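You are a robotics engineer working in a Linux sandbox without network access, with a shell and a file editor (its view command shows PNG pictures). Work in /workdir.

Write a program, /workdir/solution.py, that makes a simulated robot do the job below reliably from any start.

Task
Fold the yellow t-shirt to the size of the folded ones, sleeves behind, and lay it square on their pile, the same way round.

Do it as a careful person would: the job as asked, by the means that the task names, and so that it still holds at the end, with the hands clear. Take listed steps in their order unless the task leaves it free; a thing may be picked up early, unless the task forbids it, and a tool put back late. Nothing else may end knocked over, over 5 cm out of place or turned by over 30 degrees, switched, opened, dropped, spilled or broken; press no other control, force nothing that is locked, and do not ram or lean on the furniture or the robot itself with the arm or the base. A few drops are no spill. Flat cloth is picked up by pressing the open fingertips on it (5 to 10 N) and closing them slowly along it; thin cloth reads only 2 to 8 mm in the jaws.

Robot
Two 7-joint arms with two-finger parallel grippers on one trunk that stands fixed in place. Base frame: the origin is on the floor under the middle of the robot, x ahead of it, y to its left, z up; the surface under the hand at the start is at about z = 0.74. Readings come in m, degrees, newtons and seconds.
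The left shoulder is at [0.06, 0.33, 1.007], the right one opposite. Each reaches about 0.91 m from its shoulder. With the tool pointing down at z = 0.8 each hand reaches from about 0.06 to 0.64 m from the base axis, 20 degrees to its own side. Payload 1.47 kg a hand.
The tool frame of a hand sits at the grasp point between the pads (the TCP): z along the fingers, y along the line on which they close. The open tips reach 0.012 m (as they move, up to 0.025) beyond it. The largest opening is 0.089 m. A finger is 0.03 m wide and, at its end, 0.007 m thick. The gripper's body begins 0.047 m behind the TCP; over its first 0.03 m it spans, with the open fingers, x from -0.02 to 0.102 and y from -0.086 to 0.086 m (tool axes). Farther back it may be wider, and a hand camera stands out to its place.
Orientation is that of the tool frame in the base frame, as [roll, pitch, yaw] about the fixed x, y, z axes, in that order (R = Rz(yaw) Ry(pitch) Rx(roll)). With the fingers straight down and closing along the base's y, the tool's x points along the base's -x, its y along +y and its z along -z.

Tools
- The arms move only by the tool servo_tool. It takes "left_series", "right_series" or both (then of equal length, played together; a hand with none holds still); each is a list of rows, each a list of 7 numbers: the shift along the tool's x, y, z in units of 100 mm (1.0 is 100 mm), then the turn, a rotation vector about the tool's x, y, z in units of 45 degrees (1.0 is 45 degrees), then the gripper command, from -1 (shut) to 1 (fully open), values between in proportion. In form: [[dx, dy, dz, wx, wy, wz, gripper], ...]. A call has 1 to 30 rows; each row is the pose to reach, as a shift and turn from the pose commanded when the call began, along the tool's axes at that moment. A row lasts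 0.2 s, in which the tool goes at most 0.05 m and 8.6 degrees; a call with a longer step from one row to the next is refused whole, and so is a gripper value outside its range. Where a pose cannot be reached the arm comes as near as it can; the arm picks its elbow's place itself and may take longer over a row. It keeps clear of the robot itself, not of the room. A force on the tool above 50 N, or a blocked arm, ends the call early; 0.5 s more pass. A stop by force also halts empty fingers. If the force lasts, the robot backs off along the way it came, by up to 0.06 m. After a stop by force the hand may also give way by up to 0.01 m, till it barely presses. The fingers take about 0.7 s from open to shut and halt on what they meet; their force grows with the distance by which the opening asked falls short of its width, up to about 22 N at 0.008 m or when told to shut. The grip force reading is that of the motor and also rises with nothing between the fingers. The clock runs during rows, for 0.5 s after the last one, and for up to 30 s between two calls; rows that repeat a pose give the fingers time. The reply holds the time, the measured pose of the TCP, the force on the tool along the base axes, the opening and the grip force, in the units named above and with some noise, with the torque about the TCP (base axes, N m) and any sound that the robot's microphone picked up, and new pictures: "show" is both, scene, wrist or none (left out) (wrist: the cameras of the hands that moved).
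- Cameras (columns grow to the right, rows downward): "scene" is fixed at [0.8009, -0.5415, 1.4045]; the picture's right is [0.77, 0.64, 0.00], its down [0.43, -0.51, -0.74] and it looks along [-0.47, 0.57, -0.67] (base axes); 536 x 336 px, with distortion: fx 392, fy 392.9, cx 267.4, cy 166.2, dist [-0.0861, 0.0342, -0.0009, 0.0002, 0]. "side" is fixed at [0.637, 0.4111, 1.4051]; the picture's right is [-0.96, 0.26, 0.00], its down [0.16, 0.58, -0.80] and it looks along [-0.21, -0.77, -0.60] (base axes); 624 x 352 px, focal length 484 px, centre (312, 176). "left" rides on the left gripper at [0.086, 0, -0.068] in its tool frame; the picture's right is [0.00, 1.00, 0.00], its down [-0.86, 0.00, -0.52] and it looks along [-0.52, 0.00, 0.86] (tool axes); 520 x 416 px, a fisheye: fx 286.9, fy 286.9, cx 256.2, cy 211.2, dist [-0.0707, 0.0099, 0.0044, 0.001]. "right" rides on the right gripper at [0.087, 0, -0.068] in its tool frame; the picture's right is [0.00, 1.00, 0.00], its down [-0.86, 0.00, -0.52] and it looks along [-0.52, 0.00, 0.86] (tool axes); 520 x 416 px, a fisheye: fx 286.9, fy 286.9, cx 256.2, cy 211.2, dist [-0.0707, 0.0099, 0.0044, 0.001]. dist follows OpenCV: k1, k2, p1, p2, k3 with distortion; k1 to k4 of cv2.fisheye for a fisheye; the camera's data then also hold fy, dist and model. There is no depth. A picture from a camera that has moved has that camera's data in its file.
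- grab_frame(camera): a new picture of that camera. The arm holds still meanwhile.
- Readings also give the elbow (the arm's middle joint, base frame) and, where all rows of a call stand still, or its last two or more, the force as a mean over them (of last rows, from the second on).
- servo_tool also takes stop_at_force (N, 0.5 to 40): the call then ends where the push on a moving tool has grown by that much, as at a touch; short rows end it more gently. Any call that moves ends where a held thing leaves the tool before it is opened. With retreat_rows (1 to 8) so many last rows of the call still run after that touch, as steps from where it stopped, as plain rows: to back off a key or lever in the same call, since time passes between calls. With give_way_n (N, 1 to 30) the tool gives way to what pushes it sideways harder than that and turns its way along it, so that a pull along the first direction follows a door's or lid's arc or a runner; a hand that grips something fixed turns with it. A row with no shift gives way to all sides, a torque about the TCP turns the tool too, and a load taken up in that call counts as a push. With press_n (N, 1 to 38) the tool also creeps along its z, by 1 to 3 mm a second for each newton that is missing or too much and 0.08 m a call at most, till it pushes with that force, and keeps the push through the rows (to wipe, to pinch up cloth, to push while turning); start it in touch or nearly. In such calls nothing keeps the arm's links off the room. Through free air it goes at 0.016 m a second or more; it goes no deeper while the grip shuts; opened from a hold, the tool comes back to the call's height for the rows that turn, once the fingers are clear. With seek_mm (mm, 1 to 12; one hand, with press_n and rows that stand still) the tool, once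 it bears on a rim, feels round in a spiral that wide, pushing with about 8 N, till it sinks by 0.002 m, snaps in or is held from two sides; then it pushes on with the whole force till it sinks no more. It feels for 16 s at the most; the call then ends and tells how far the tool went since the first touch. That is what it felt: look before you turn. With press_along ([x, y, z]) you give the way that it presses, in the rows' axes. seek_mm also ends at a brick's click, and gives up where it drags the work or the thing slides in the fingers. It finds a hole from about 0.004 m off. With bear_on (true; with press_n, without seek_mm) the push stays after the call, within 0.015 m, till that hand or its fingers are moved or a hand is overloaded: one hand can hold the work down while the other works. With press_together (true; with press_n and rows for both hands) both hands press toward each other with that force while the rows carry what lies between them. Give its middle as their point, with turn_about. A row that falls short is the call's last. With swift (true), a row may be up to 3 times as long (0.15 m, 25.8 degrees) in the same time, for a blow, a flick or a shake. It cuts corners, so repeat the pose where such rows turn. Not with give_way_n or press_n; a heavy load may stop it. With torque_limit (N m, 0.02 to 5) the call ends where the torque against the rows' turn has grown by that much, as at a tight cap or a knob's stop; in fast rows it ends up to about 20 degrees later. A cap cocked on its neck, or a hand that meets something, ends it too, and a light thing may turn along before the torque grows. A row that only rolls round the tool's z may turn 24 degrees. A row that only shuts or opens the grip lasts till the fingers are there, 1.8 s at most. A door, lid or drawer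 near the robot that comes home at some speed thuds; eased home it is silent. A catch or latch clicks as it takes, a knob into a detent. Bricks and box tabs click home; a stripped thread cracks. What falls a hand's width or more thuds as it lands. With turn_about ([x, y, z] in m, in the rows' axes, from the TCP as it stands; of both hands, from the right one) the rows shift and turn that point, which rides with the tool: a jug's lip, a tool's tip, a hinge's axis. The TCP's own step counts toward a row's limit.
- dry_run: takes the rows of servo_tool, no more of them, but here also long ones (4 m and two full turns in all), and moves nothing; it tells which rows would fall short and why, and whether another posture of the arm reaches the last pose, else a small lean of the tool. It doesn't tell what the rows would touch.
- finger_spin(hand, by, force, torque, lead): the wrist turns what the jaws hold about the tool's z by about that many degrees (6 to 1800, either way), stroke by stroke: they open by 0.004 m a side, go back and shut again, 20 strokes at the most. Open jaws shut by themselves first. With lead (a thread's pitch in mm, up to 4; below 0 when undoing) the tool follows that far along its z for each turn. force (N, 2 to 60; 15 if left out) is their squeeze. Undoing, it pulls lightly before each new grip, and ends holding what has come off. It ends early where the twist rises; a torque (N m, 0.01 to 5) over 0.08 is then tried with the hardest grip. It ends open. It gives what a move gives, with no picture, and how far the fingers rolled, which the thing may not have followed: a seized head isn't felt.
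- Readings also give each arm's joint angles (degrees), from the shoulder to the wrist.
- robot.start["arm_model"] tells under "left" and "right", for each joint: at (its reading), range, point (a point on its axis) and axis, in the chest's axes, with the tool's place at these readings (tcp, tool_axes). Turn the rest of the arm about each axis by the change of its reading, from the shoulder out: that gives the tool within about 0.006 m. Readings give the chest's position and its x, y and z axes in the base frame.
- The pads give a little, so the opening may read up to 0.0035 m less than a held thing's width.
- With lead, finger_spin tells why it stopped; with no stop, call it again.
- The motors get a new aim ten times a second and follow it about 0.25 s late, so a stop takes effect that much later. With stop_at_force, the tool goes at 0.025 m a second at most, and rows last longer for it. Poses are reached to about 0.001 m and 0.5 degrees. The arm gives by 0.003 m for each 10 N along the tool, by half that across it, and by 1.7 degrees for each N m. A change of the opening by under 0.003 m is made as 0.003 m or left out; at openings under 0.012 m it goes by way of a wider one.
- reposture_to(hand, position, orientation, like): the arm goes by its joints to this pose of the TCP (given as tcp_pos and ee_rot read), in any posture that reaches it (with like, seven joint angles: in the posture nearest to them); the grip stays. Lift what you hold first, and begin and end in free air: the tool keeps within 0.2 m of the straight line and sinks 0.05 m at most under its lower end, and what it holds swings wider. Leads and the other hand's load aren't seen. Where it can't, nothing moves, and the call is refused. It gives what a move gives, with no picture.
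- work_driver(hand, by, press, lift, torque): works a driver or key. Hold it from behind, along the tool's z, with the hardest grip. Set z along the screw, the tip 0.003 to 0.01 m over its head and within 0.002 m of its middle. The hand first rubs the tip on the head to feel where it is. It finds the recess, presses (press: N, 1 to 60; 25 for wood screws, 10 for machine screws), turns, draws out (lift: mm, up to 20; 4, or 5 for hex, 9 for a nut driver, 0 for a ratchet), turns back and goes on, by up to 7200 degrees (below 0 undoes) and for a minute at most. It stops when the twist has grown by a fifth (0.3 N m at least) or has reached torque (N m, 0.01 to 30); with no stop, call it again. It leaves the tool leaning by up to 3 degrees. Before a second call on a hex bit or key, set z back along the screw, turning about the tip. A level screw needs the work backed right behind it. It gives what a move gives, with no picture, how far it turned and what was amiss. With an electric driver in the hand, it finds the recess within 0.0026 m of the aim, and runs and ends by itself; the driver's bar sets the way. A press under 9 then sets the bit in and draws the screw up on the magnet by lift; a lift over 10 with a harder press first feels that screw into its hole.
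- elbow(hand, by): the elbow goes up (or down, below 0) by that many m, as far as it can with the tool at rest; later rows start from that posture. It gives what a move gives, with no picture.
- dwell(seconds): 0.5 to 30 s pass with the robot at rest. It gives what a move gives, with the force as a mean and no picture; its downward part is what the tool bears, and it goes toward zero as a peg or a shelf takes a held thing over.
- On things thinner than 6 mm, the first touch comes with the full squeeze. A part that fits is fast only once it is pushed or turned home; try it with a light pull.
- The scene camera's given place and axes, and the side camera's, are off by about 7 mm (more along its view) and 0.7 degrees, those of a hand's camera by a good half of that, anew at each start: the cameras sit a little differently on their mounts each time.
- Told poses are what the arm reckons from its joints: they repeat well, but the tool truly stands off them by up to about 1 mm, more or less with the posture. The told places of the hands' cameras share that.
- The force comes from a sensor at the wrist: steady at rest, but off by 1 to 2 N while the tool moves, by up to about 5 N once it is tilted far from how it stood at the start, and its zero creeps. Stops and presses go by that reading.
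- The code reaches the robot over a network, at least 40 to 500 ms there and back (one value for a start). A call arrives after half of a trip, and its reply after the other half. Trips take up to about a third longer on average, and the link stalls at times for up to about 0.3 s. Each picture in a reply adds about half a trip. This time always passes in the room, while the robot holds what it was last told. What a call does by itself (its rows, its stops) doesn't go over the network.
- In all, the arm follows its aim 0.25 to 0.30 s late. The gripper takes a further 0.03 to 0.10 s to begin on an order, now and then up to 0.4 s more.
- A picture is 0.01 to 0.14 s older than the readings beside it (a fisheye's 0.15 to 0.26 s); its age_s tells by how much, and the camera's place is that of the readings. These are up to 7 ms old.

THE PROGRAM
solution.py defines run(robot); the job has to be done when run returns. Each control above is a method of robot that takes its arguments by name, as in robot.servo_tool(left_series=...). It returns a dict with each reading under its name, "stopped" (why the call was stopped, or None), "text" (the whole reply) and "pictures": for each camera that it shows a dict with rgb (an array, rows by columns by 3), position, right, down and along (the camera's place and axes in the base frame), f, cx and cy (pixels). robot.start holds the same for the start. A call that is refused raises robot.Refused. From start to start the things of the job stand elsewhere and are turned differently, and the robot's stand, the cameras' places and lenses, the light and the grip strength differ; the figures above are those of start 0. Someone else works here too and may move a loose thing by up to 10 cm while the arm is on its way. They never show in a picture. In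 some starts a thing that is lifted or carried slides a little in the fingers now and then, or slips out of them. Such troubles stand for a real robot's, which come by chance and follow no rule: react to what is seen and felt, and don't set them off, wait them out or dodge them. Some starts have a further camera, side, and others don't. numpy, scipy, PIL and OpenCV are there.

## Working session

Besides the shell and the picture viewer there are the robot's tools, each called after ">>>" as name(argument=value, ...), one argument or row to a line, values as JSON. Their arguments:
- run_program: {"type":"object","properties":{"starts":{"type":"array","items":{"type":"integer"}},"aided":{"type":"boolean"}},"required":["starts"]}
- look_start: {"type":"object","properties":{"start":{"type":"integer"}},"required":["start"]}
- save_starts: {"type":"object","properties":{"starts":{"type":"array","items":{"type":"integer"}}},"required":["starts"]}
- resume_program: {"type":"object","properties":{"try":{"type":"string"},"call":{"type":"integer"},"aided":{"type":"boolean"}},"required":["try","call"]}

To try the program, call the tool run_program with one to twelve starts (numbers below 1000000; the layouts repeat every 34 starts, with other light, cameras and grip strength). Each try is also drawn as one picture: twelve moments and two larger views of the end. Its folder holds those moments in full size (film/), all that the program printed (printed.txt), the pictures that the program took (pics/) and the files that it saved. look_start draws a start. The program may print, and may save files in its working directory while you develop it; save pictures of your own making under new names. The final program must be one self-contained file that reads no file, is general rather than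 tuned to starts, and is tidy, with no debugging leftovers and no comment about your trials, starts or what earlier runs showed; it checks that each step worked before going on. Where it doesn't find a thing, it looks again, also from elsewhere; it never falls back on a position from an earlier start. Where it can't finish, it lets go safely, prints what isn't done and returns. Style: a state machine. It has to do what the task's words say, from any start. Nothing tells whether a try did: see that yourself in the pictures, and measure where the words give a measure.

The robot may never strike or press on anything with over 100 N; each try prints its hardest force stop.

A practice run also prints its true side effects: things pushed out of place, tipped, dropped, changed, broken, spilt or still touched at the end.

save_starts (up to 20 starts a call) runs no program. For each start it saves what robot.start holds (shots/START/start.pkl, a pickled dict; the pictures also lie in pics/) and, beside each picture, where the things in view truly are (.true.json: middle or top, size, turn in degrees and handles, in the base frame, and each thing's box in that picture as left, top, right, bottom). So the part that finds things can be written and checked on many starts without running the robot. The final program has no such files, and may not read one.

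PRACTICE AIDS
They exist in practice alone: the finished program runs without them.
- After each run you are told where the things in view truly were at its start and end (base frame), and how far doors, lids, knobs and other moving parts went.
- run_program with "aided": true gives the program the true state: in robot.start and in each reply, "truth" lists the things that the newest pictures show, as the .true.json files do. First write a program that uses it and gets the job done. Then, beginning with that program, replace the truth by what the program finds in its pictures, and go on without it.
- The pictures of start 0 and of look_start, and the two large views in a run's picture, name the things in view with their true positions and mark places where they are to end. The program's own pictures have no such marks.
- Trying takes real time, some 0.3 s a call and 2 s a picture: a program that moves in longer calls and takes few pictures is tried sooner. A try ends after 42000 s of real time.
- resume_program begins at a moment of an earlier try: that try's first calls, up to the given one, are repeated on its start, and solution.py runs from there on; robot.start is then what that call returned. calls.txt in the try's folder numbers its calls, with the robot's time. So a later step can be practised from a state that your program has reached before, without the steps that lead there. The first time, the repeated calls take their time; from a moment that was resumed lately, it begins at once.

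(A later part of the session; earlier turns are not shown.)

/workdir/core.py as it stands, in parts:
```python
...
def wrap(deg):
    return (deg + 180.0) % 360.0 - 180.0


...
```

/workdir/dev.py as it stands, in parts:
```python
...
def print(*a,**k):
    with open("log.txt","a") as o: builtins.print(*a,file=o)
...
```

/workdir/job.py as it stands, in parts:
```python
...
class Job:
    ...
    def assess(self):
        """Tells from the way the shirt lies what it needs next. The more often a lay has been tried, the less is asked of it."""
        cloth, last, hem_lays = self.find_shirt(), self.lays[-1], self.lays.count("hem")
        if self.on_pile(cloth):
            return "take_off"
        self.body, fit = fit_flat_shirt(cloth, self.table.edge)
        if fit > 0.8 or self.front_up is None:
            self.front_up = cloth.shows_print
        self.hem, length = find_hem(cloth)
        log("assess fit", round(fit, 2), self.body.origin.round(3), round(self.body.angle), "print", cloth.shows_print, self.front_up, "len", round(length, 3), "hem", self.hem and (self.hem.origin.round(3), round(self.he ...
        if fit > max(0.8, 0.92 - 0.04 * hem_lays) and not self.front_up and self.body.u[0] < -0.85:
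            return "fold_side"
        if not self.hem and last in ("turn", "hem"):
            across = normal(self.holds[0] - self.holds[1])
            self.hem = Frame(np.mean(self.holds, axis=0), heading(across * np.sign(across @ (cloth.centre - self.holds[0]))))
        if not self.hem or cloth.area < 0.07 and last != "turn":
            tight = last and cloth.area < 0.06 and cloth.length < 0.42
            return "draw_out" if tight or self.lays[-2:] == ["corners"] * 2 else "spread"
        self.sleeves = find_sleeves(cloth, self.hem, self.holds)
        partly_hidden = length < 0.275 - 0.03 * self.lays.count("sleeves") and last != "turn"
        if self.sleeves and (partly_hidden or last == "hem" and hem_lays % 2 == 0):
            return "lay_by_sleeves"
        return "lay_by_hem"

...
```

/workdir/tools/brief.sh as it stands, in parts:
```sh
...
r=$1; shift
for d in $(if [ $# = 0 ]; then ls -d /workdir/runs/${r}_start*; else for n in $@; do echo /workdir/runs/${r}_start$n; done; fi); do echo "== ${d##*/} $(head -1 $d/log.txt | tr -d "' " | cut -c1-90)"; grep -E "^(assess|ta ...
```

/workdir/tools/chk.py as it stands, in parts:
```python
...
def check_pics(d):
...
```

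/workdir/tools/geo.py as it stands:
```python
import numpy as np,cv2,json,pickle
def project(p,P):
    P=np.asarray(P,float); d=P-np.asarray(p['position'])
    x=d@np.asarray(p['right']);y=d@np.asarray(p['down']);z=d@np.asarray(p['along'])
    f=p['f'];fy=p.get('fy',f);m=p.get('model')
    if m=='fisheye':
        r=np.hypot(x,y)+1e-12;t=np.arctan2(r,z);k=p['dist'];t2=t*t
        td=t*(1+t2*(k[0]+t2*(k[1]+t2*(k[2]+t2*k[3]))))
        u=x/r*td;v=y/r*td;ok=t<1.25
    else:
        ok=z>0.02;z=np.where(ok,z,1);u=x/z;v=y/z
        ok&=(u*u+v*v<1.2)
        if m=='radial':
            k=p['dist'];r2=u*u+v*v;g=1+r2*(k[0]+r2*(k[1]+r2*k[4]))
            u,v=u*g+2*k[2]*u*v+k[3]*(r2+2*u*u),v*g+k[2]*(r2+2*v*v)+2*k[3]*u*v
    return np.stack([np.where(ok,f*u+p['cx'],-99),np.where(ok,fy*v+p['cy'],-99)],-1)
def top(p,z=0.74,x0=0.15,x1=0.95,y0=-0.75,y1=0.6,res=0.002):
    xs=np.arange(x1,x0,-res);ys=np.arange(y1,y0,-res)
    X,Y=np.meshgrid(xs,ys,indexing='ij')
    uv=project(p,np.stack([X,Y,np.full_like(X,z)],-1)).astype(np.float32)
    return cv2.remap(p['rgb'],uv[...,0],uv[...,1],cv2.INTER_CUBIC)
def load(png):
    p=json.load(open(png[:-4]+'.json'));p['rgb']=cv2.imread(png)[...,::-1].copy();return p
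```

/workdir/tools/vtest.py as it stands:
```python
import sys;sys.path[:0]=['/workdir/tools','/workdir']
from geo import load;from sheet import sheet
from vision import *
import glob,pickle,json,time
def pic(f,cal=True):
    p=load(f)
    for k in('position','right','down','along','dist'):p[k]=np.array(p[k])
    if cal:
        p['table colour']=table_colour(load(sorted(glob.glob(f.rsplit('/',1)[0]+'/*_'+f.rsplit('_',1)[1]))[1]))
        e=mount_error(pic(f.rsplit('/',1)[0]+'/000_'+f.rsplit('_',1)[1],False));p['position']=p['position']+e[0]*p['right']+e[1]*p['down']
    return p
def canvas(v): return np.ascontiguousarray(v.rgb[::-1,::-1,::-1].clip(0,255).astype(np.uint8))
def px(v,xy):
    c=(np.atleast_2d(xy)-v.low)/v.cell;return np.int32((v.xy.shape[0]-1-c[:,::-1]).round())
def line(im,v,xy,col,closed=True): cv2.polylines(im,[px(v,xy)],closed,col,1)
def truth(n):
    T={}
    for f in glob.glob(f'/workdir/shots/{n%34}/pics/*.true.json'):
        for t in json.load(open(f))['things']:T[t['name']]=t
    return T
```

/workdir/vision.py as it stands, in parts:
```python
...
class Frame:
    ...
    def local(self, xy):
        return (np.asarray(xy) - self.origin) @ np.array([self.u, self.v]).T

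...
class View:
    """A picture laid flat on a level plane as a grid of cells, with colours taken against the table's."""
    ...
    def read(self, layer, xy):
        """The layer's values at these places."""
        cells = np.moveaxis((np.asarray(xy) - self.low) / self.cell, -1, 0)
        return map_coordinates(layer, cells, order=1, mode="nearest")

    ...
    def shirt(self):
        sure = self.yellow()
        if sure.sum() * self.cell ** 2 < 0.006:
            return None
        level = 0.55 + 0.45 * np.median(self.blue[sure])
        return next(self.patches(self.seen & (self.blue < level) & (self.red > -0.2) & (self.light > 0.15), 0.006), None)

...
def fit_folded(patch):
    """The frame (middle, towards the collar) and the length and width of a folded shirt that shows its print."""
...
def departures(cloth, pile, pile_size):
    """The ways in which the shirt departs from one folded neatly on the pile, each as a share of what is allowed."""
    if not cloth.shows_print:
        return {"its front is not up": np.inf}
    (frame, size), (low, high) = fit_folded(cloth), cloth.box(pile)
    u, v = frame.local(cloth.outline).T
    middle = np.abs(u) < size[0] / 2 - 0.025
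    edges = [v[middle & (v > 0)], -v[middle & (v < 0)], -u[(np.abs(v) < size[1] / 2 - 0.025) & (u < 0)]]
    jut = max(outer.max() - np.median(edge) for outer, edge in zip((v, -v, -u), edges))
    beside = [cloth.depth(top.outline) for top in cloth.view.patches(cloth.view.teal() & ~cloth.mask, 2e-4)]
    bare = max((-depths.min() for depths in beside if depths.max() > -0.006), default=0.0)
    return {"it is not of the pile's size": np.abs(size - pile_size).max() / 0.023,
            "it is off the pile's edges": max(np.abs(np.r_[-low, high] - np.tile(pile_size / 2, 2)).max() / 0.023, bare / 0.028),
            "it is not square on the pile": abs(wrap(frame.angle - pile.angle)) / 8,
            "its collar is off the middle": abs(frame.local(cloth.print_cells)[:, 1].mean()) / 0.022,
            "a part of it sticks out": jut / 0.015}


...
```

```bash
cd /workdir; cat tools/brief.sh; for n in 170 175 178 183 184 186 187 191 195 200 202 203; do echo "== $n: $(grep -E '^STATE' runs/022_start$n/log.txt | cut -c7- | tr '\n' ' ' | sed 's/assess //g;s/fold_side/fs/g;s/lay_by_//g')"; grep -E '^(TROUBLE|result|packet|ATTEMPT|UNFIN|TIME|Trace)' runs/022_start$n/log.txt | sed "s/it is not of the pile's size/size/;s/it is off the pile's edges/edges/;s/it is not square on the pile/square/;s/its collar is off the middle/collar/;s/a part of it sticks out/jut/;s/np.float64//g" | cut -c1-220; done
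```

```text
# brief.sh RUN [starts]: one line per event
r=$1; shift
for d in $(if [ $# = 0 ]; then ls -d /workdir/runs/${r}_start*; else for n in $@; do echo /workdir/runs/${r}_start$n; done; fi); do echo "== ${d##*/} $(head -1 $d/log.txt | tr -d "' " | cut -c1-90)"; grep -E "^(assess|taut|TROUBLE|strip|packet|result|TIME|The shirt|Trace|[A-Za-z]*Error|note|Attempt)" $d/log.txt | sed -e 's/array//g;s/  */ /g;s/\[ /[/g;s/ \]/]/g;s/0\./\./g;s/^assess fit/A/;s/ print / /;s/hem .*area/a/' | sed -E "s#np.float64##g;s#(it|its|a part) [a-z' ]+##g;s#[\"':]##g" | cut -c1-125 | tr '\n' '|'; echo; done
== 170: survey spread sleeves hem turn hem fs recover fs fs fs fs fold_hem carry check 
TROUBLE fold_side: stopped in row 1 (left hand): the arm was blocked (arm near the other arm); the commanded pose is now the measured one
packet [0.221 0.169] [ 0.211 -0.082] [0.428 0.088]
result [-0.004  0.   ] [-0.    -0.001] [0.237 0.178] {"size": (0.43), "edges": (0.16), 'square': 0.6, 'collar': (0.02), 'jut': (0.39)}
== 175: survey spread sleeves hem turn hem fs fs fs fold_hem carry check 
packet [0.222 0.176] [ 0.21  -0.094] [0.432 0.083]
result [ 0.    -0.005] [0.01  0.004] [0.239 0.199] {"size": (0.54), "edges": (0.45), 'square': 0.28, 'collar': (0.12), 'jut': (0.7)}
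== 178: survey spread sleeves hem turn hem fs fs fs fold_hem carry check 
packet [0.222 0.165] [ 0.21 -0.09] [0.428 0.075]
result [-0.001  0.013] [0.01  0.006] [0.238 0.179] {"size": (0.46), "edges": (0.55), 'square': 0.45, 'collar': (0.35), 'jut': (0.43)}
== 183: survey spread sleeves hem turn hem fs fs fs fold_hem carry check 
packet [0.218 0.161] [ 0.214 -0.081] [0.425 0.08 ]
result [-0.001  0.013] [0.016 0.004] [0.24  0.178] {"size": (0.55), "edges": (0.69), 'square': 0.46, 'collar': (0.02), 'jut': (0.27)}
== 184: survey spread sleeves hem turn hem fs fs fs fold_hem carry check 
packet [0.216 0.168] [ 0.216 -0.085] [0.428 0.083]
result [-0.007  0.005] [ 0.002 -0.002] [0.235 0.182] {"size": (0.31), "edges": (0.31), 'square': 0.21, 'collar': (0.29), 'jut': (0.5)}
== 186: survey spread hem turn hem fs fs fs fs fold_hem carry check 
packet [0.215 0.171] [ 0.22  -0.092] [0.434 0.079]
result [-0.011  0.008] [-0.003  0.001] [0.231 0.177] {"size": (0.55), "edges": (0.48), 'square': 0.56, 'collar': (0.49), 'jut': (0.38)}
== 187: survey spread hem turn hem fs fs fs fold_hem carry check 
packet [0.215 0.163] [ 0.218 -0.082] [0.433 0.081]
result [-0.008  0.012] [-0.008  0.003] [0.229 0.184] {"size": (0.29), "edges": (0.51), 'square': 0.23, 'collar': (0.11), 'jut': (0.33)}
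== 191: survey spread sleeves hem turn hem fs fs fs fold_hem carry check 
packet [0.219 0.171] [ 0.213 -0.087] [0.428 0.084]
result [-0.008  0.01 ] [-0.     0.005] [0.235 0.184] {"size": (0.29), "edges": (0.43), 'square': 0.39, 'collar': (0.12), 'jut': (0.51)}
== 195: survey spread hem turn hem fs fs fs fold_hem carry check 
packet [0.215 0.181] [ 0.217 -0.086] [0.426 0.096]
result [-0.007  0.002] [0.002 0.011] [0.238 0.195] {"size": (0.46), "edges": (0.5), 'square': 0.42, 'collar': (0.78), 'jut': (0.43)}
== 200: survey spread sleeves hem turn hem fs fs fs fs fold_hem carry check 
packet [0.217 0.173] [ 0.215 -0.077] [0.427 0.096]
result [-0.009  0.008] [-0.002  0.006] [0.241 0.185] {"size": (0.53), "edges": (0.37), 'square': 0.38, 'collar': (0.24), 'jut': (0.44)}
== 202: survey spread sleeves hem turn hem fs fs fs fold_hem carry check take_off survey spread hem turn hem 
packet [0.222 0.168] [ 0.218 -0.083] [0.44  0.084]
result [-0.018 -0.003] [-0.024 -0.016] [0.221 0.173] {"size": (0.63), "edges": (1.05), 'square': 0.11, 'collar': (0.35), 'jut': (0.25)}
ATTEMPT 1 edges
TIME UP
== 203: survey spread sleeves recover spread hem turn recover hem turn hem sleeves hem fs fs fs fold_hem carry 
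TROUBLE lay_by_sleeves: the shirt slipped from the fingers
TROUBLE turn: stopped in row 6 (left hand): the force on the tool passed its limit at 52 N (the readings are from after the stop); the commanded pose is now the measured one
packet [0.218 0.168] [ 0.221 -0.088] [0.439 0.08 ]
TIME UP
```

```bash
cd /workdir; cat tools/chk.py; python3 tools/chk.py v/c22.png 4 022 170 175 178 183 184 186 187 191 195 200 202 203
```

```text
"chk.py out cols RUN start...: the look of each check state, laid flat in the true pile frame with the pile's true outline"
import sys,re,json;sys.path[:0]=['/workdir/tools']
from vtest import *
out,cols,run=sys.argv[1],int(sys.argv[2]),sys.argv[3];ims=[];lab=[]
def check_pics(d):
    "picture files of the look in each check"
    L=open(d+'/log.txt').read().split('\n');res=[]
    from looks import looks
    fs=list(looks(d))
    T=[json.loads(l) for l in open(d+'/truth.jsonl')] if os.path.exists(d+'/truth.jsonl') else []
    pile=next(l for l in L if l.startswith('pile'))
    x,y,a=map(float,re.findall(r'-?\d+\.?\d*',pile)[:3])
    for f in fs:
        p=pic(f)
        if abs(p['position'][2]-(.812+.33))<.03 and np.linalg.norm(p['position'][:2]-[x,y])<.15:
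            c=View(p,.812,(x,y)).shirt()
            if c and np.linalg.norm(c.centre-[x,y])<.1: res.append((f,p,Frame((x,y),a)))
    return res
import os
if __name__=='__main__':
  for n in sys.argv[4:]:
    for f,p,fr in check_pics(f'/workdir/runs/{run}_start{n}'):
        res=.001;h=.17;s=np.arange(-h,h,res);uv=np.stack(np.meshgrid(-s,-s,indexing='ij'),-1)
        xy=fr.place(uv);im=cv2.remap(p['rgb'],*project(p,np.dstack([xy,np.full(xy.shape[:2],.812)])),cv2.INTER_CUBIC)
        im=np.uint8(np.clip(im*(185/np.percentile(im[120:220,120:220,0],60)),0,255))[...,::-1].copy()
        a,b=int(.229/2/res),int(.189/2/res);c=len(s)//2
        cv2.rectangle(im,(c-b,c-a),(c+b,c+a),(255,0,0),1)
        ims.append(im);lab.append(f'{n}/{f.split("/")[-1][:5]}')
  sheet(ims,cols,out,1.0,lab)
```

View /workdir/v/c22.png

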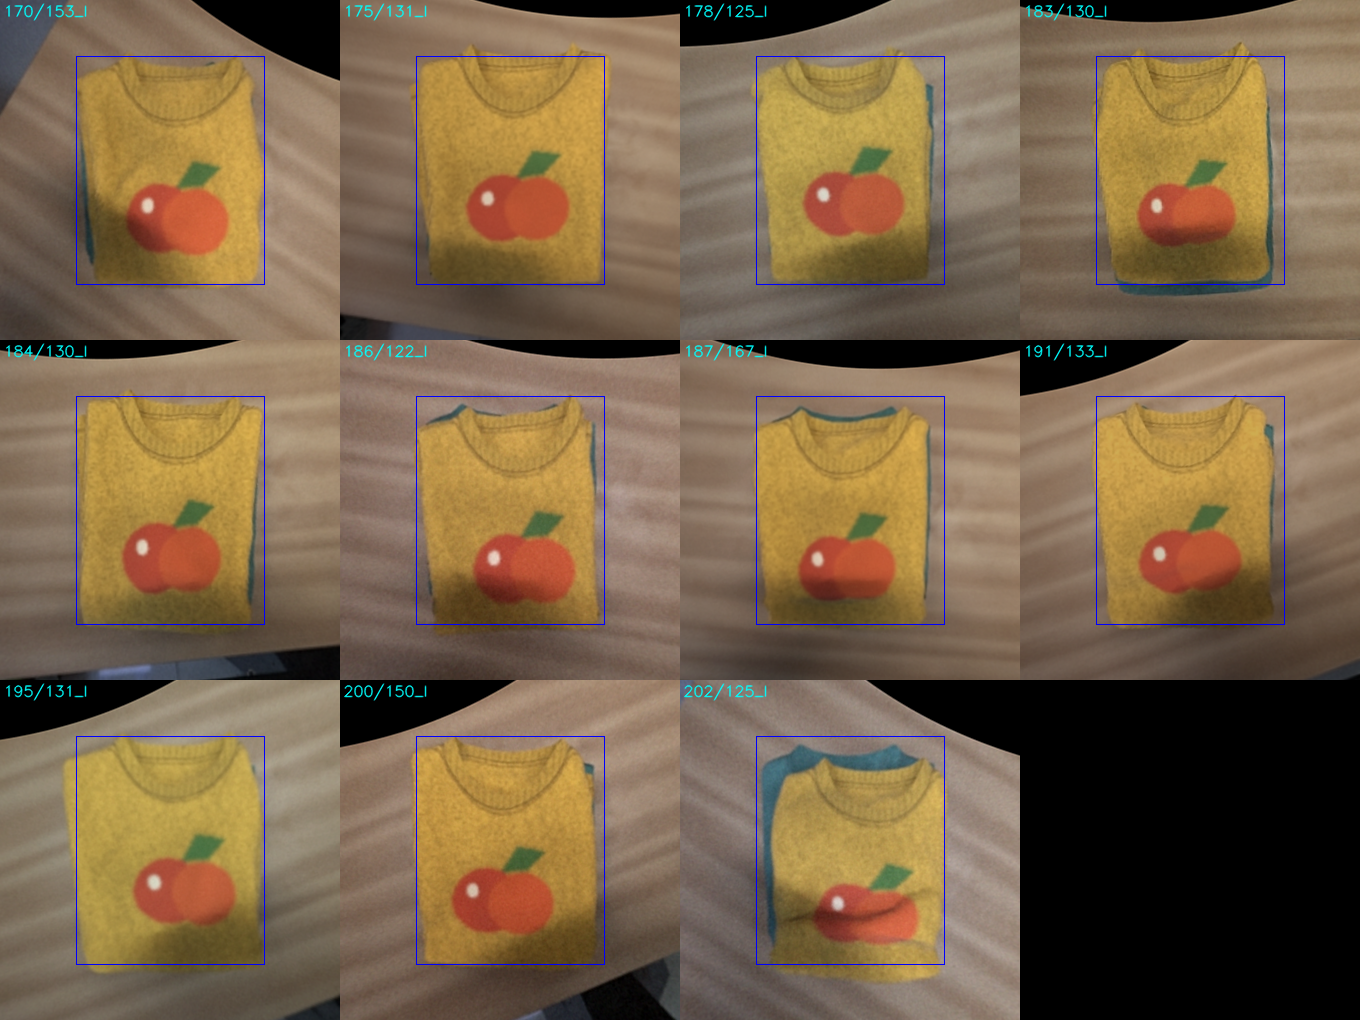

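```bash
cd /workdir; grep -n -B9 -A7 'TROUBLE turn' runs/022_start203/log.txt | cut -c1-250; echo ------; grep -n -B7 -A3 'TROUBLE lay_by_sl' runs/022_start203/log.txt | cut -c1-250; echo -----; grep -n -B6 -A6 'TROUBLE fold_side' runs/022_start170/log.txt | cut -c1-250
```

```text
68-STATE lay_by_hem
69-STATE turn
70-lay turn [ 0.51  -0.035] -90.0 0.15 {'left': 180, 'right': -180}
71-pinch {'left': ([0.363, 0.227], 0, 270, 0, 4), 'right': ([0.375, -0.267], 0, -90, 0, 4)}
72-#48 [149.7|5169] l(0.337,0.226,0.865) w44.5 F(0.0,-0.2,0.3) j(-25,49,83) r(0.352,-0.266,0.865) w44.0 F(0.1,-0.8,0.0) j(12,1,-77)
73-#49 [154.2|5206] l(0.340,0.226,0.779) w44.5 F(-0.1,-0.1,0.0) j(-36,67,83) r(0.352,-0.267,0.779) w44.0 F(0.1,-0.6,0.2) j(11,1,-76)
74-#50 [155.3|5247] l(0.340,0.227,0.766) w44.5 F(0.2,0.0,-0.2) j(-41,72,86) r(0.352,-0.268,0.766) w44.0 F(-0.2,-0.5,1.9) j(11,1,-76)
75-#51 [156.6|5300] l(0.339,0.226,0.764) w44.5 F(0.5,1.0,2.8) j(-42,73,86) r(0.353,-0.268,0.765) w44.0 F(-0.1,-1.6,2.6) j(11,1,-76)
76-#52 [158.5|5393] l(0.333,0.227,0.764) w29.7 F(-17.0,1.1,15.4) j(-40,71,85) r(0.363,-0.267,0.767) w6.4 F(0.6,-0.5,1.8) j(11,1,-76) stops so far: 1, the hardest at 52 N stopped in row 6 (left hand): the force on the tool passed its limit at 52 N (th
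77:TROUBLE turn: stopped in row 6 (left hand): the force on the tool passed its limit at 52 N (the readings are from after the stop); the commanded pose is now the measured one
78-STATE recover
79-#53 [160.7|5469] l(0.336,0.226,0.965) w30.0 F(0.2,-0.2,0.1) j(-26,38,83) r(0.363,-0.267,0.966) w30.0 F(-0.1,-0.7,0.0) j(12,0,-78) stops so far: 1, the hardest at 52 N
80-#54 [163.3|5476] l(0.270,0.500,1.130) w30.0 F(-0.1,0.0,-0.3) j(-38,-1,0) r(0.363,-0.267,0.966) w30.0 F(0.2,-0.4,0.3) j(12,0,-78) stops so far: 1, the hardest at 52 N
81-#55 [165.8|5486] l(0.270,0.500,1.130) w30.0 F(0.0,0.1,0.1) j(-38,-1,1) r(0.270,-0.500,1.130) w30.0 F(0.2,-0.1,0.1) j(-37,-1,1) stops so far: 1, the hardest at 52 N
82-STATE assess
83-#56 [168.0|5494] r(0.392,-0.006,1.160) w88.8 F(0.2,-0.2,0.2) j(-33,63,30) stops so far: 1, the hardest at 52 N
84-#57 [170.5|5501] l(0.270,0.500,1.129) w30.0 F(0.0,0.3,0.0) j(-38,-1,1) r(0.270,-0.500,1.130) w88.8 F(0.7,-0.4,0.4) j(-38,-1,0) stops so far: 1, the hardest at 52 N
------
31-pinch {'left': ([0.543, 0.145], -49, 221, 0, 0), 'right': ([0.363, -0.128], 140, -130, 0, 0)}
32-#20 [57.1|2242] l(0.545,0.147,0.862) w50.1 F(-0.1,0.3,-0.2) j(-20,44,76) r(0.362,-0.128,0.862) w50.1 F(0.0,-0.1,0.0) j(38,-4,-15)
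33-#21 [61.6|2292] l(0.543,0.145,0.776) w50.1 F(-0.2,0.0,0.0) j(-14,37,82) r(0.363,-0.128,0.777) w50.1 F(0.3,-0.3,-0.3) j(37,-4,-16)
34-#22 [62.8|2336] l(0.544,0.145,0.765) w50.1 F(-0.1,-0.5,2.2) j(-13,36,82) r(0.364,-0.127,0.765) w50.1 F(-0.1,-0.7,4.2) j(37,-3,-18)
35-#23 [71.6|2852] l(0.544,0.145,0.767) w4.5 F(-2.1,1.9,9.9) j(-13,36,82) r(0.364,-0.127,0.767) w7.6 F(-1.4,-0.1,7.1) j(37,-3,-18)
36-#24 [76.7|3138] l(0.755,0.156,1.203) w3.9 F(0.4,-0.6,-0.7) j(-5,35,113) r(0.757,-0.156,1.204) w7.3 F(0.2,-0.3,-0.7) j(21,-13,-79)
37-#25 [81.5|3366] l(0.757,0.243,1.204) w4.5 F(0.1,-0.3,-1.1) j(-9,32,105) r(0.757,-0.244,1.206) w0.0 F(0.4,0.2,-0.2) j(14,-13,-86) stopped in row 10 (right hand): the force on the tool changed by as much as was asked; the commanded pose now lies on 
38:TROUBLE lay_by_sleeves: the shirt slipped from the fingers
39-STATE recover
40-#26 [86.9|3576] r(0.270,-0.496,1.129) w0.0 F(0.4,-0.6,0.1) j(-9,-17,16)
41-#27 [93.9|3820] l(0.489,0.046,0.947) w3.9 F(0.2,0.1,-0.1) j(-21,61,14)
-----
88-#57 dry: left hand would fall short: row 2, 3, 4, 5, 6, 7, 8, 9, 10, 11, 12, 13 (row 2: the arm would meet the robot's body; short by 0.026 m and 23.0 degrees; another posture of the arm reaches the last pose)
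89-#58 dry: left hand would fall short: row 6, 7, 8, 9, 10, 11, 12, 13 (row 6: the arm would meet the other arm; short by 0.013 m and 90.0 degrees; another posture of the arm reaches the last pose)
90-fold -10/22 lr 0.02 0.33
91-pinch {'left': ([0.696, 0.007], -69, 201, 0, 3), 'right': ([0.383, -0.032], -19, -109, 0, 3)}
92-#60 [148.3|5263] l(0.688,0.025,0.864) w36.0 F(-0.1,0.0,-0.1) j(-130,119,28) r(0.364,-0.024,0.866) w35.5 F(0.5,-0.3,0.1) j(24,23,-22)
93-#61 [149.4|5266] l(0.690,0.025,0.863) w36.0 F(-0.1,-0.2,-0.2) j(-130,119,28) r(0.364,-0.025,0.864) w35.5 F(0.7,-0.2,0.2) j(24,23,-22) stops so far: 1 stopped in row 1 (left hand): the arm was blocked (arm near the other arm); the commanded pose is
94:TROUBLE fold_side: stopped in row 1 (left hand): the arm was blocked (arm near the other arm); the commanded pose is now the measured one
95-STATE recover
96-#62 [150.8|5270] l(0.688,0.025,0.967) w36.0 F(-0.3,-0.6,0.3) j(-130,115,29) r(0.364,-0.025,0.966) w35.5 F(0.6,-0.1,-0.3) j(24,22,-26) stops so far: 1
97-#64 [155.3|5284] l(0.269,0.499,1.130) w88.7 F(-0.3,-0.3,-0.1) j(-74,20,-18) stops so far: 1
98-#65 [157.3|5290] l(0.270,0.499,1.129) w88.7 F(-0.3,-0.2,0.1) j(-74,20,-18) r(0.270,-0.500,1.130) w35.5 F(0.5,-0.3,0.4) j(-38,-1,0) stops so far: 1
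99-STATE fold_side
100-#66 [160.0|5299] r(0.498,-0.194,1.157) w88.7 F(0.0,0.0,0.2) j(-22,34,12) stops so far: 1
```

```bash
cd /workdir; sed -n '/STATE carry/,/STATE survey/p' runs/022_start202/log.txt | grep -v dry: | cut -c1-230; for n in 170 175 178 183 184 186 187 191 195 200 202 203; do python3 - $n <<'E'
import sys,json,re
n=sys.argv[1];d=f'/workdir/runs/022_start{n}'
T=[json.loads(l) for l in open(d+'/truth.jsonl')]
t=[x for x in T if x['name'].startswith('folded teal')]
L=open(d+'/log.txt').read().split('\n')
print(n,t[0]['centre'],t[0]['yaw'],'->',t[-1]['centre'],t[-1]['yaw'],t[-1]['call'],'|',[l for l in L if l.startswith('pile')][-1],[l for l in L if l.startswith('carry')],re.findall(r'\|(\d+)\]',''.join(L))[-1])
E
done
```

```text
STATE carry
#86 [227.9|7009] l(0.519,0.596,1.136) w88.5 F(-0.2,-0.6,0.5) j(76,-82,-9)
#87 [231.2|7025] l(0.270,0.500,1.130) w88.5 F(0.2,-0.1,-0.2) j(-38,-1,1) r(0.272,-0.499,1.129) w88.8 F(0.5,0.1,0.2) j(35,-35,43)
#88 [233.0|7033] l(0.519,0.418,1.135) w88.5 F(-0.3,-0.4,0.0) j(-22,9,-14)
pile [0.5882 0.5074] 29.0 [0.2263 0.1873] 0.8024
#89 [235.1|7043] l(0.341,0.076,1.023) w88.5 F(-0.4,-0.5,0.1) j(-8,43,25)
packet [0.222 0.168] [ 0.218 -0.083] [0.44  0.084]
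carry -0.052 True 25
pinch {'left': ([0.471, 0.135], -178, 272, 10, 6), 'right': ([0.477, 0.017], -178, -268, 10, 6)}
#91 [237.7|7059] l(0.497,0.139,0.867) w48.4 F(-0.4,-0.8,0.2) j(-32,53,113) r(0.504,0.010,0.862) w47.6 F(0.5,0.1,0.5) j(52,-21,107)
#92 [242.0|7121] l(0.497,0.140,0.782) w48.4 F(-0.4,0.3,0.0) j(-25,45,120) r(0.504,0.014,0.782) w47.6 F(0.4,-0.3,0.3) j(50,-17,102)
#93 [243.1|7179] l(0.497,0.140,0.770) w48.7 F(-0.3,-0.7,4.1) j(-23,43,120) r(0.503,0.014,0.769) w47.9 F(-0.2,0.2,2.7) j(49,-16,100)
#94 [245.3|7301] l(0.478,0.140,0.772) w6.4 F(2.8,0.1,10.8) j(-25,45,120) r(0.483,0.013,0.771) w6.7 F(2.3,0.5,8.1) j(50,-16,101)
#95 [251.3|7703] l(0.505,0.531,1.052) w5.9 F(-0.2,-1.6,0.4) j(-51,22,77) r(0.557,0.409,1.044) w6.4 F(-1.0,0.5,-0.4) j(62,-11,103)
#96 [253.9|7992] l(0.468,0.512,0.853) w5.9 F(0.0,-0.7,0.5) j(-43,23,50) r(0.526,0.395,0.852) w5.9 F(-0.5,0.0,-0.1) j(66,-20,110)
#97 [256.7|8124] l(0.428,0.489,0.964) w40.0 F(-1.0,-0.1,0.0) j(-51,24,64) r(0.487,0.373,0.967) w40.0 F(-0.6,-0.1,0.2) j(73,-22,108)
#98 [258.3|8131] l(0.270,0.500,1.130) w88.8 F(0.0,-0.5,-0.2) j(-42,2,-2)
#99 [261.5|8145] r(0.272,-0.500,1.133) w88.8 F(0.3,-0.6,0.5) j(51,-36,54)
STATE check
#100 [263.1|8153] l(0.519,0.507,1.058) w88.8 F(-0.7,0.0,0.1) j(-29,5,-25)
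#101 [264.5|8161] l(0.270,0.500,1.130) w88.8 F(0.2,-0.3,-0.6) j(-42,2,-2)
result [-0.018 -0.003] [-0.024 -0.016] [0.221 0.173] {"it is not of the pile's size": np.float64(0.63), "it is off the pile's edges": np.float64(1.05), 'it is not square on the pile': 0.11, 'its collar is off the middle': np.float
ATTEMPT 1 it is off the pile's edges
STATE take_off
#102 [267.1|8172] l(0.503,0.488,1.128) w88.8 F(-0.1,0.0,-0.1) j(-29,6,-23)
#104 [270.1|8184] l(0.610,0.558,0.948) w49.6 F(0.3,-0.2,-0.6) j(-30,10,-81)
#105 [275.6|8299] l(0.610,0.559,0.836) w50.1 F(0.3,-0.3,1.5) j(-30,9,-80) stopped in row 4 (left hand): the force on the tool changed by as much as was asked; the commanded pose now lies on the row's line, as far along as the tool
pinch {'left': ([0.61, 0.559], 29, 119, 0, 0)}
#106 [277.5|8343] l(0.609,0.559,0.933) w49.6 F(0.0,0.0,-0.3) j(-30,10,-81)
#107 [281.6|8379] l(0.610,0.558,0.850) w49.6 F(-0.2,-0.4,-0.2) j(-30,9,-80)
#108 [282.8|8474] l(0.610,0.559,0.836) w50.1 F(-0.4,-0.4,1.7) j(-30,9,-80)
#109 [286.4|8784] l(0.610,0.559,0.837) w4.5 F(0.1,0.3,1.4) j(-30,9,-80)
#110 [289.1|8869] l(0.601,0.556,1.237) w3.9 F(0.0,-0.6,-0.5) j(-29,9,-82)
#111 [290.8|8908] r(0.269,-0.501,1.129) w88.8 F(0.3,-0.1,0.4) j(51,-36,54)
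#112 [297.7|9066] l(0.445,0.108,0.918) w3.9 F(0.0,0.2,-0.2) j(-0,30,2)
#113 [299.3|9106] l(0.397,0.269,0.780) w3.9 F(-0.3,0.0,0.1) j(-9,20,0)
#114 [301.2|9134] l(0.397,0.270,0.964) w30.0 F(-0.3,-0.7,-0.6) j(-10,18,-7)
STATE survey
170 [0.679, 0.262, 0.792] -59.0 -> [0.679, 0.262, 0.792] -59.0 125 | pile [0.6826 0.2581] 31.1 [0.2273 0.1881] 0.8024 ['carry 0.074 True 25'] 8658
175 [0.48, 0.294, 0.792] -81.0 -> [0.48, 0.294, 0.792] -81.0 106 | pile [0.4868 0.2921] 8.6 [0.2268 0.1889] 0.8018 ['carry 0.148 False 25'] 8064
178 [0.485, 0.18, 0.792] -106.0 -> [0.485, 0.18, 0.792] -106.0 99 | pile [0.4842 0.1796] -15.6 [0.2287 0.1892] 0.7927 ['carry 0.149 False 25'] 7555
183 [0.665, 0.324, 0.792] -94.0 -> [0.639, 0.325, 0.792] -92.0 105 | pile [0.6664 0.3242] -3.7 [0.2273 0.1889] 0.7918 ['carry 0.099 True 25'] 8387
184 [0.405, 0.321, 0.792] -96.0 -> [0.405, 0.321, 0.792] -96.0 105 | pile [0.4097 0.3266] -5.9 [0.2279 0.1888] 0.8062 ['carry 0.149 False 25'] 7585
186 [0.526, 0.178, 0.792] -83.0 -> [0.526, 0.178, 0.792] -83.0 98 | pile [0.5289 0.1793] 8.0 [0.2278 0.1896] 0.801 ['carry 0.149 False 25'] 6754
187 [0.518, 0.372, 0.792] -88.0 -> [0.517, 0.372, 0.792] -88.0 139 | pile [0.5112 0.3768] 3.4 [0.23   0.1903] 0.7847 ['carry 0.15 False 25'] 6780
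191 [0.472, 0.423, 0.792] -112.0 -> [0.472, 0.423, 0.792] -112.0 107 | pile [0.4741 0.4249] -20.8 [0.2283 0.1889] 0.7933 ['carry 0.149 False 5'] 8484
195 [0.612, 0.379, 0.792] -112.0 -> [0.612, 0.379, 0.792] -112.0 106 | pile [0.6158 0.3787] -21.4 [0.2275 0.1879] 0.8021 ['carry 0.149 False 25'] 7426
200 [0.519, 0.107, 0.792] -114.0 -> [0.519, 0.107, 0.792] -114.0 123 | pile [0.5208 0.1053] -23.1 [0.2287 0.1899] 0.7947 ['carry 0.149 False 25'] 8475
202 [0.586, 0.507, 0.792] -62.0 -> [0.586, 0.507, 0.792] -62.0 126 | pile [0.5875 0.5058] 28.9 [0.227 0.188] 0.8009 ['carry -0.052 True 25'] 10510
203 [0.668, 0.39, 0.792] -91.0 -> [0.668, 0.39, 0.792] -91.0 152 | pile [0.6758 0.3862] -0.2 [0.2275 0.1891] 0.804 ['carry 0.024 True 25'] 10501
```

```bash
cd /workdir; for n in 170 175 178 183 184 186 187 191 195 200 202 203; do echo "$n $(grep '^pile' runs/022_start$n/log.txt | awk '{print $NF}' | tr '\n' ' ') $(sed -n '/^carry/,/STATE check/p' runs/022_start$n/log.txt | grep -v dry: | sed -n '8,9p' | sed -E 's/ j\([^)]*\)//g;s/^#[0-9]+ \[[^]]*\]//' | tr '\n' ' ' | cut -c1-220)"; done; python3 - <<'E'
import json
T=[json.loads(l) for l in open('/workdir/runs/022_start183/truth.jsonl')]
print([(x['call'],x['centre']) for x in T if x['name'].startswith('folded teal')][-7:])
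E
ls runs/022_start203/film | tail -4; ls runs/022_start183/pics | grep png | tail -14 | tr '\n' ' '; cat tools/trials.py | head -50
```

```text
170 0.8035 0.8024   l(0.704,0.345,1.050) w5.5 F(-0.2,-1.2,0.4) r(0.760,0.229,1.038) w6.7 F(0.5,0.7,-0.6) stops so far: 1  l(0.559,0.258,0.853) w5.5 F(0.0,-0.6,0.5) r(0.625,0.149,0.853) w6.5 F(0.9,0.0,-0.3) stops so far: 1 
175 0.8003 0.8018   l(0.374,0.346,0.853) w5.2 F(0.8,-0.6,0.4) r(0.394,0.207,0.853) w5.6 F(-0.6,1.7,-0.3)  l(0.330,0.340,0.961) w40.4 F(0.0,0.1,0.3) r(0.349,0.200,0.963) w39.6 F(0.1,0.8,-1.2) 
178 0.7906 0.7927   l(0.399,0.270,0.843) w6.4 F(0.5,-1.5,-0.1) r(0.368,0.147,0.844) w4.8 F(0.8,1.6,-0.1)  l(0.356,0.282,0.955) w40.3 F(-0.2,0.8,0.3) r(0.323,0.160,0.954) w40.0 F(0.0,-0.2,0.2) 
183 0.7928 0.7918   l(0.564,0.392,0.842) w4.5 F(-1.3,-1.2,0.6) r(0.560,0.270,0.843) w6.7 F(-0.2,0.5,1.1)  l(0.520,0.395,0.953) w39.2 F(-1.4,-0.4,0.3) r(0.515,0.273,0.953) w39.7 F(0.1,-0.8,0.6) 
184 0.8049 0.8062   l(0.313,0.404,0.858) w4.8 F(1.3,-0.5,0.0) r(0.299,0.270,0.859) w6.7 F(0.7,0.6,0.4)  l(0.269,0.409,0.967) w39.5 F(1.0,0.1,-0.2) r(0.253,0.275,0.969) w39.5 F(-0.1,-0.2,0.7) 
186 0.801 0.801   l(0.415,0.230,0.853) w6.4 F(0.3,-0.4,0.2) r(0.435,0.098,0.851) w6.8 F(0.2,0.4,-0.4)  l(0.370,0.224,0.963) w40.4 F(0.2,0.2,-0.3) r(0.391,0.091,0.962) w40.0 F(0.5,0.0,-0.3) 
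187 0.7933 0.7847   l(0.403,0.430,0.837) w7.3 F(3.4,-0.9,5.2) r(0.411,0.308,0.837) w6.6 F(1.0,0.5,2.1)  l(0.357,0.428,0.946) w40.3 F(0.8,-0.4,0.3) r(0.364,0.305,0.946) w39.9 F(-0.2,0.1,0.1) 
191 0.7923 0.7933   l(0.408,0.523,0.845) w6.2 F(0.5,-0.8,0.7) r(0.359,0.396,0.846) w5.9 F(0.2,-0.8,0.2)  l(0.365,0.539,0.947) w39.8 F(-0.2,-0.2,0.1) r(0.318,0.410,0.947) w40.2 F(-0.4,-0.5,-0.1) 
195 0.8039 0.8021   l(0.542,0.481,0.853) w6.7 F(0.0,-0.4,0.0) r(0.491,0.346,0.853) w5.9 F(0.3,0.6,-0.1)  l(0.501,0.498,0.964) w39.7 F(-0.2,-0.1,-0.3) r(0.450,0.362,0.965) w40.0 F(-0.2,0.5,-0.3) 
200 0.7953 0.7947   l(0.451,0.210,0.846) w6.8 F(-0.4,-0.3,-0.4) r(0.397,0.082,0.844) w6.8 F(0.3,1.0,0.5)  l(0.410,0.228,0.957) w39.6 F(-0.6,0.3,-0.7) r(0.355,0.100,0.955) w40.0 F(-0.1,0.4,0.1) 
202 0.8021 0.8024 0.8009   l(0.468,0.512,0.853) w5.9 F(0.0,-0.7,0.5) r(0.526,0.395,0.852) w5.9 F(-0.5,0.0,-0.1)  l(0.428,0.489,0.964) w40.0 F(-1.0,-0.1,0.0) r(0.487,0.373,0.967) w40.0 F(-0.6,-0.1,0.2) 
203 0.8072 0.804   l(0.570,0.450,0.854) w7.3 F(1.0,-1.0,-0.3) r(0.571,0.320,0.854) w7.3 F(0.1,0.3,0.6) stops so far: 1, the hardest at 52 N  l(0.526,0.452,0.964) w40.3 F(0.4,-0.1,-0.3) r(0.526,0.320,0.967) w40.0 F(0.3,0.4,0.5) stops so fa
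[(93, [0.665, 0.324, 0.792]), (96, [0.665, 0.324, 0.792]), (98, [0.665, 0.324, 0.792]), (99, [0.665, 0.324, 0.792]), (100, [0.665, 0.324, 0.792]), (101, [0.639, 0.325, 0.792]), (105, [0.639, 0.325, 0.792])]
08_245s.png
09_299s.png
10_379s.png
11_417s.png
120_right.png 123_left.png 123_right.png 124_left.png 124_right.png 125_left.png 125_right.png 125_scene.png 126_left.png 126_right.png 126_scene.png 130_left.png 131_left.png 131_scene.png "carry experiments with the packet held: logs where hem corners and neck are, relative to the hands"
import numpy as np,job,dev
from core import *
def report(J,hs,name):
    r=J.hands.robot
    if not r.truth: return
    t=r.shirt;f=lambda p:np.r_[J.pile.local(np.array(p[:2]))[0]-u,p[2]-J.pile_height].round(3).tolist()
    u=np.mean([J.pile.local(J.hands.pose[h].tip[:2])[0] for h in hs]);hem=sorted(t['own_corners'][:2],key=lambda p:-J.pile.local(np.array(p[:2]))[1])
    dev.print('note',name,'u',round(u,3),'hemL',f(hem[0]),'hemR',f(hem[1]),'neck',f(t['neck']))
def swings(H):
    end=[(0,H-.01),(.005,.12),(.03,.055)];pump=lambda a:[(a/2,H),(a,H),(a/2,H)]
    return {'D':pump(.14)+end,'D2':pump(.14)+[(0,H)]+pump(.14)+end,'D3':(pump(.14)+[(0,H)])*2+pump(.14)+end,
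     'W2':pump(.2)+[(0,H)]+pump(.2)+end,'Q2':pump(.14)+[(0,H)]+pump(.14)+[(0,H-.03),(.02,.06)],
     'S2':[(.14,H),(.14,H),(0,H),(0,H),(.14,H),(.14,H),(0,H),(0,H-.03),(.02,.06)],
     'S1':[(.14,H),(.14,H),(0,H),(0,H-.03),(.02,.06)],
     'U2':pump(.14)+[(0,H)]+[(.07,H),(.14,H),(.07,H-.01),(0,H+.04),(.005,.15),(.03,.055)]}
def make(names):
    def trials(J,hs,swung,H,start):
        A=J.hands;report(J,hs,'start')
        for name in names:
            rows=[swung(*r) for r in swings(H)[name]]
            if not all(all(r.values()) for r in rows): dev.print('note',name,'no rows');continue
            t=A.reply['clock'];n=len(A.fill(joined(*rows),.145,25)['left'])
            ok=A.move(joined(*rows),.145,25,swift=True,show='scene')
            report(J,hs,f"{name} rows {n} t {A.reply['clock']-t:.2f} {ok}")
            A.go(start,.048,hold=3);A.expect_hold(hs)
    return trials
def observe(J,hs,*a): report(J,hs,'start')
```

View /workdir/runs/022_start203/film.png

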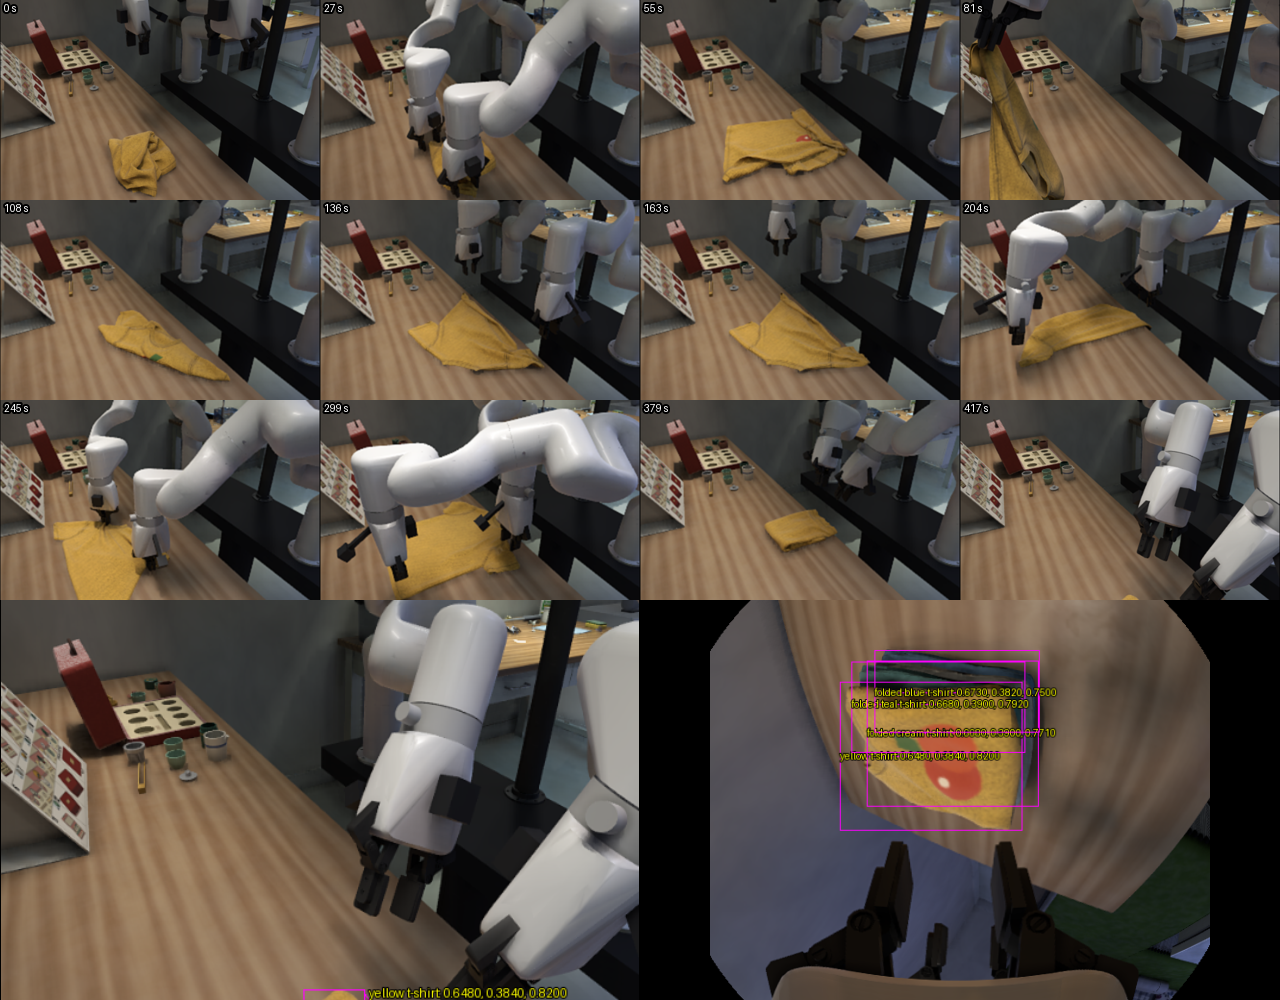

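```bash
cd /workdir; cat > /tmp/an.py <<'E'
import sys;sys.path[:0]=['/workdir/tools','/workdir']
from chk import *
import glob
for run in ('022','019'):
  o=[]
  for d in sorted(glob.glob(f'/workdir/runs/{run}_start*')):
    for f,p,fr in check_pics(d):
        c=View(p,.814,fr.origin).shirt()
        if not c.shows_print: continue
        g,size=fit_folded(c);u,v=fr.local(c.outline).T
        e=[round(1000*np.median(v[(abs(u-a)<.012)&(s*v>0)])) for s in(1,-1) for a in(-.08,.07)]
        print(run,d.split('start')[1],'angle',round(wrap(g.angle-fr.angle),1),'print v',round(1000*fr.local(c.print_cells)[:,1].mean()),'L(fold,collar) R(fold,collar)',e)
E
python3 /tmp/an.py; cat tools/vtest.py | head -30; ls runs/022_start187/pics | head -8
```

```text
import sys;sys.path[:0]=['/workdir/tools','/workdir']
from geo import load;from sheet import sheet
from vision import *
import glob,pickle,json,time
def pic(f,cal=True):
    p=load(f)
    for k in('position','right','down','along','dist'):p[k]=np.array(p[k])
    if cal:
        p['table colour']=table_colour(load(sorted(glob.glob(f.rsplit('/',1)[0]+'/*_'+f.rsplit('_',1)[1]))[1]))
        e=mount_error(pic(f.rsplit('/',1)[0]+'/000_'+f.rsplit('_',1)[1],False));p['position']=p['position']+e[0]*p['right']+e[1]*p['down']
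    return p
def canvas(v): return np.ascontiguousarray(v.rgb[::-1,::-1,::-1].clip(0,255).astype(np.uint8))
def px(v,xy):
    c=(np.atleast_2d(xy)-v.low)/v.cell;return np.int32((v.xy.shape[0]-1-c[:,::-1]).round())
def line(im,v,xy,col,closed=True): cv2.polylines(im,[px(v,xy)],closed,col,1)
def truth(n):
    T={}
    for f in glob.glob(f'/workdir/shots/{n%34}/pics/*.true.json'):
        for t in json.load(open(f))['things']:T[t['name']]=t
    return T
000_left.json
000_left.png
000_right.json
000_right.png
000_scene.json
000_scene.png
000_side.json
000_side.pngTraceback (most recent call last):
  File "/tmp/an.py", line 2, in <module>
    from chk import *
  File "/workdir/tools/chk.py", line 4, in <module>
    out,cols,run=sys.argv[1],int(sys.argv[2]),sys.argv[3];ims=[];lab=[]
                 ~~~~~~~~^^^
IndexError: list index out of range
```

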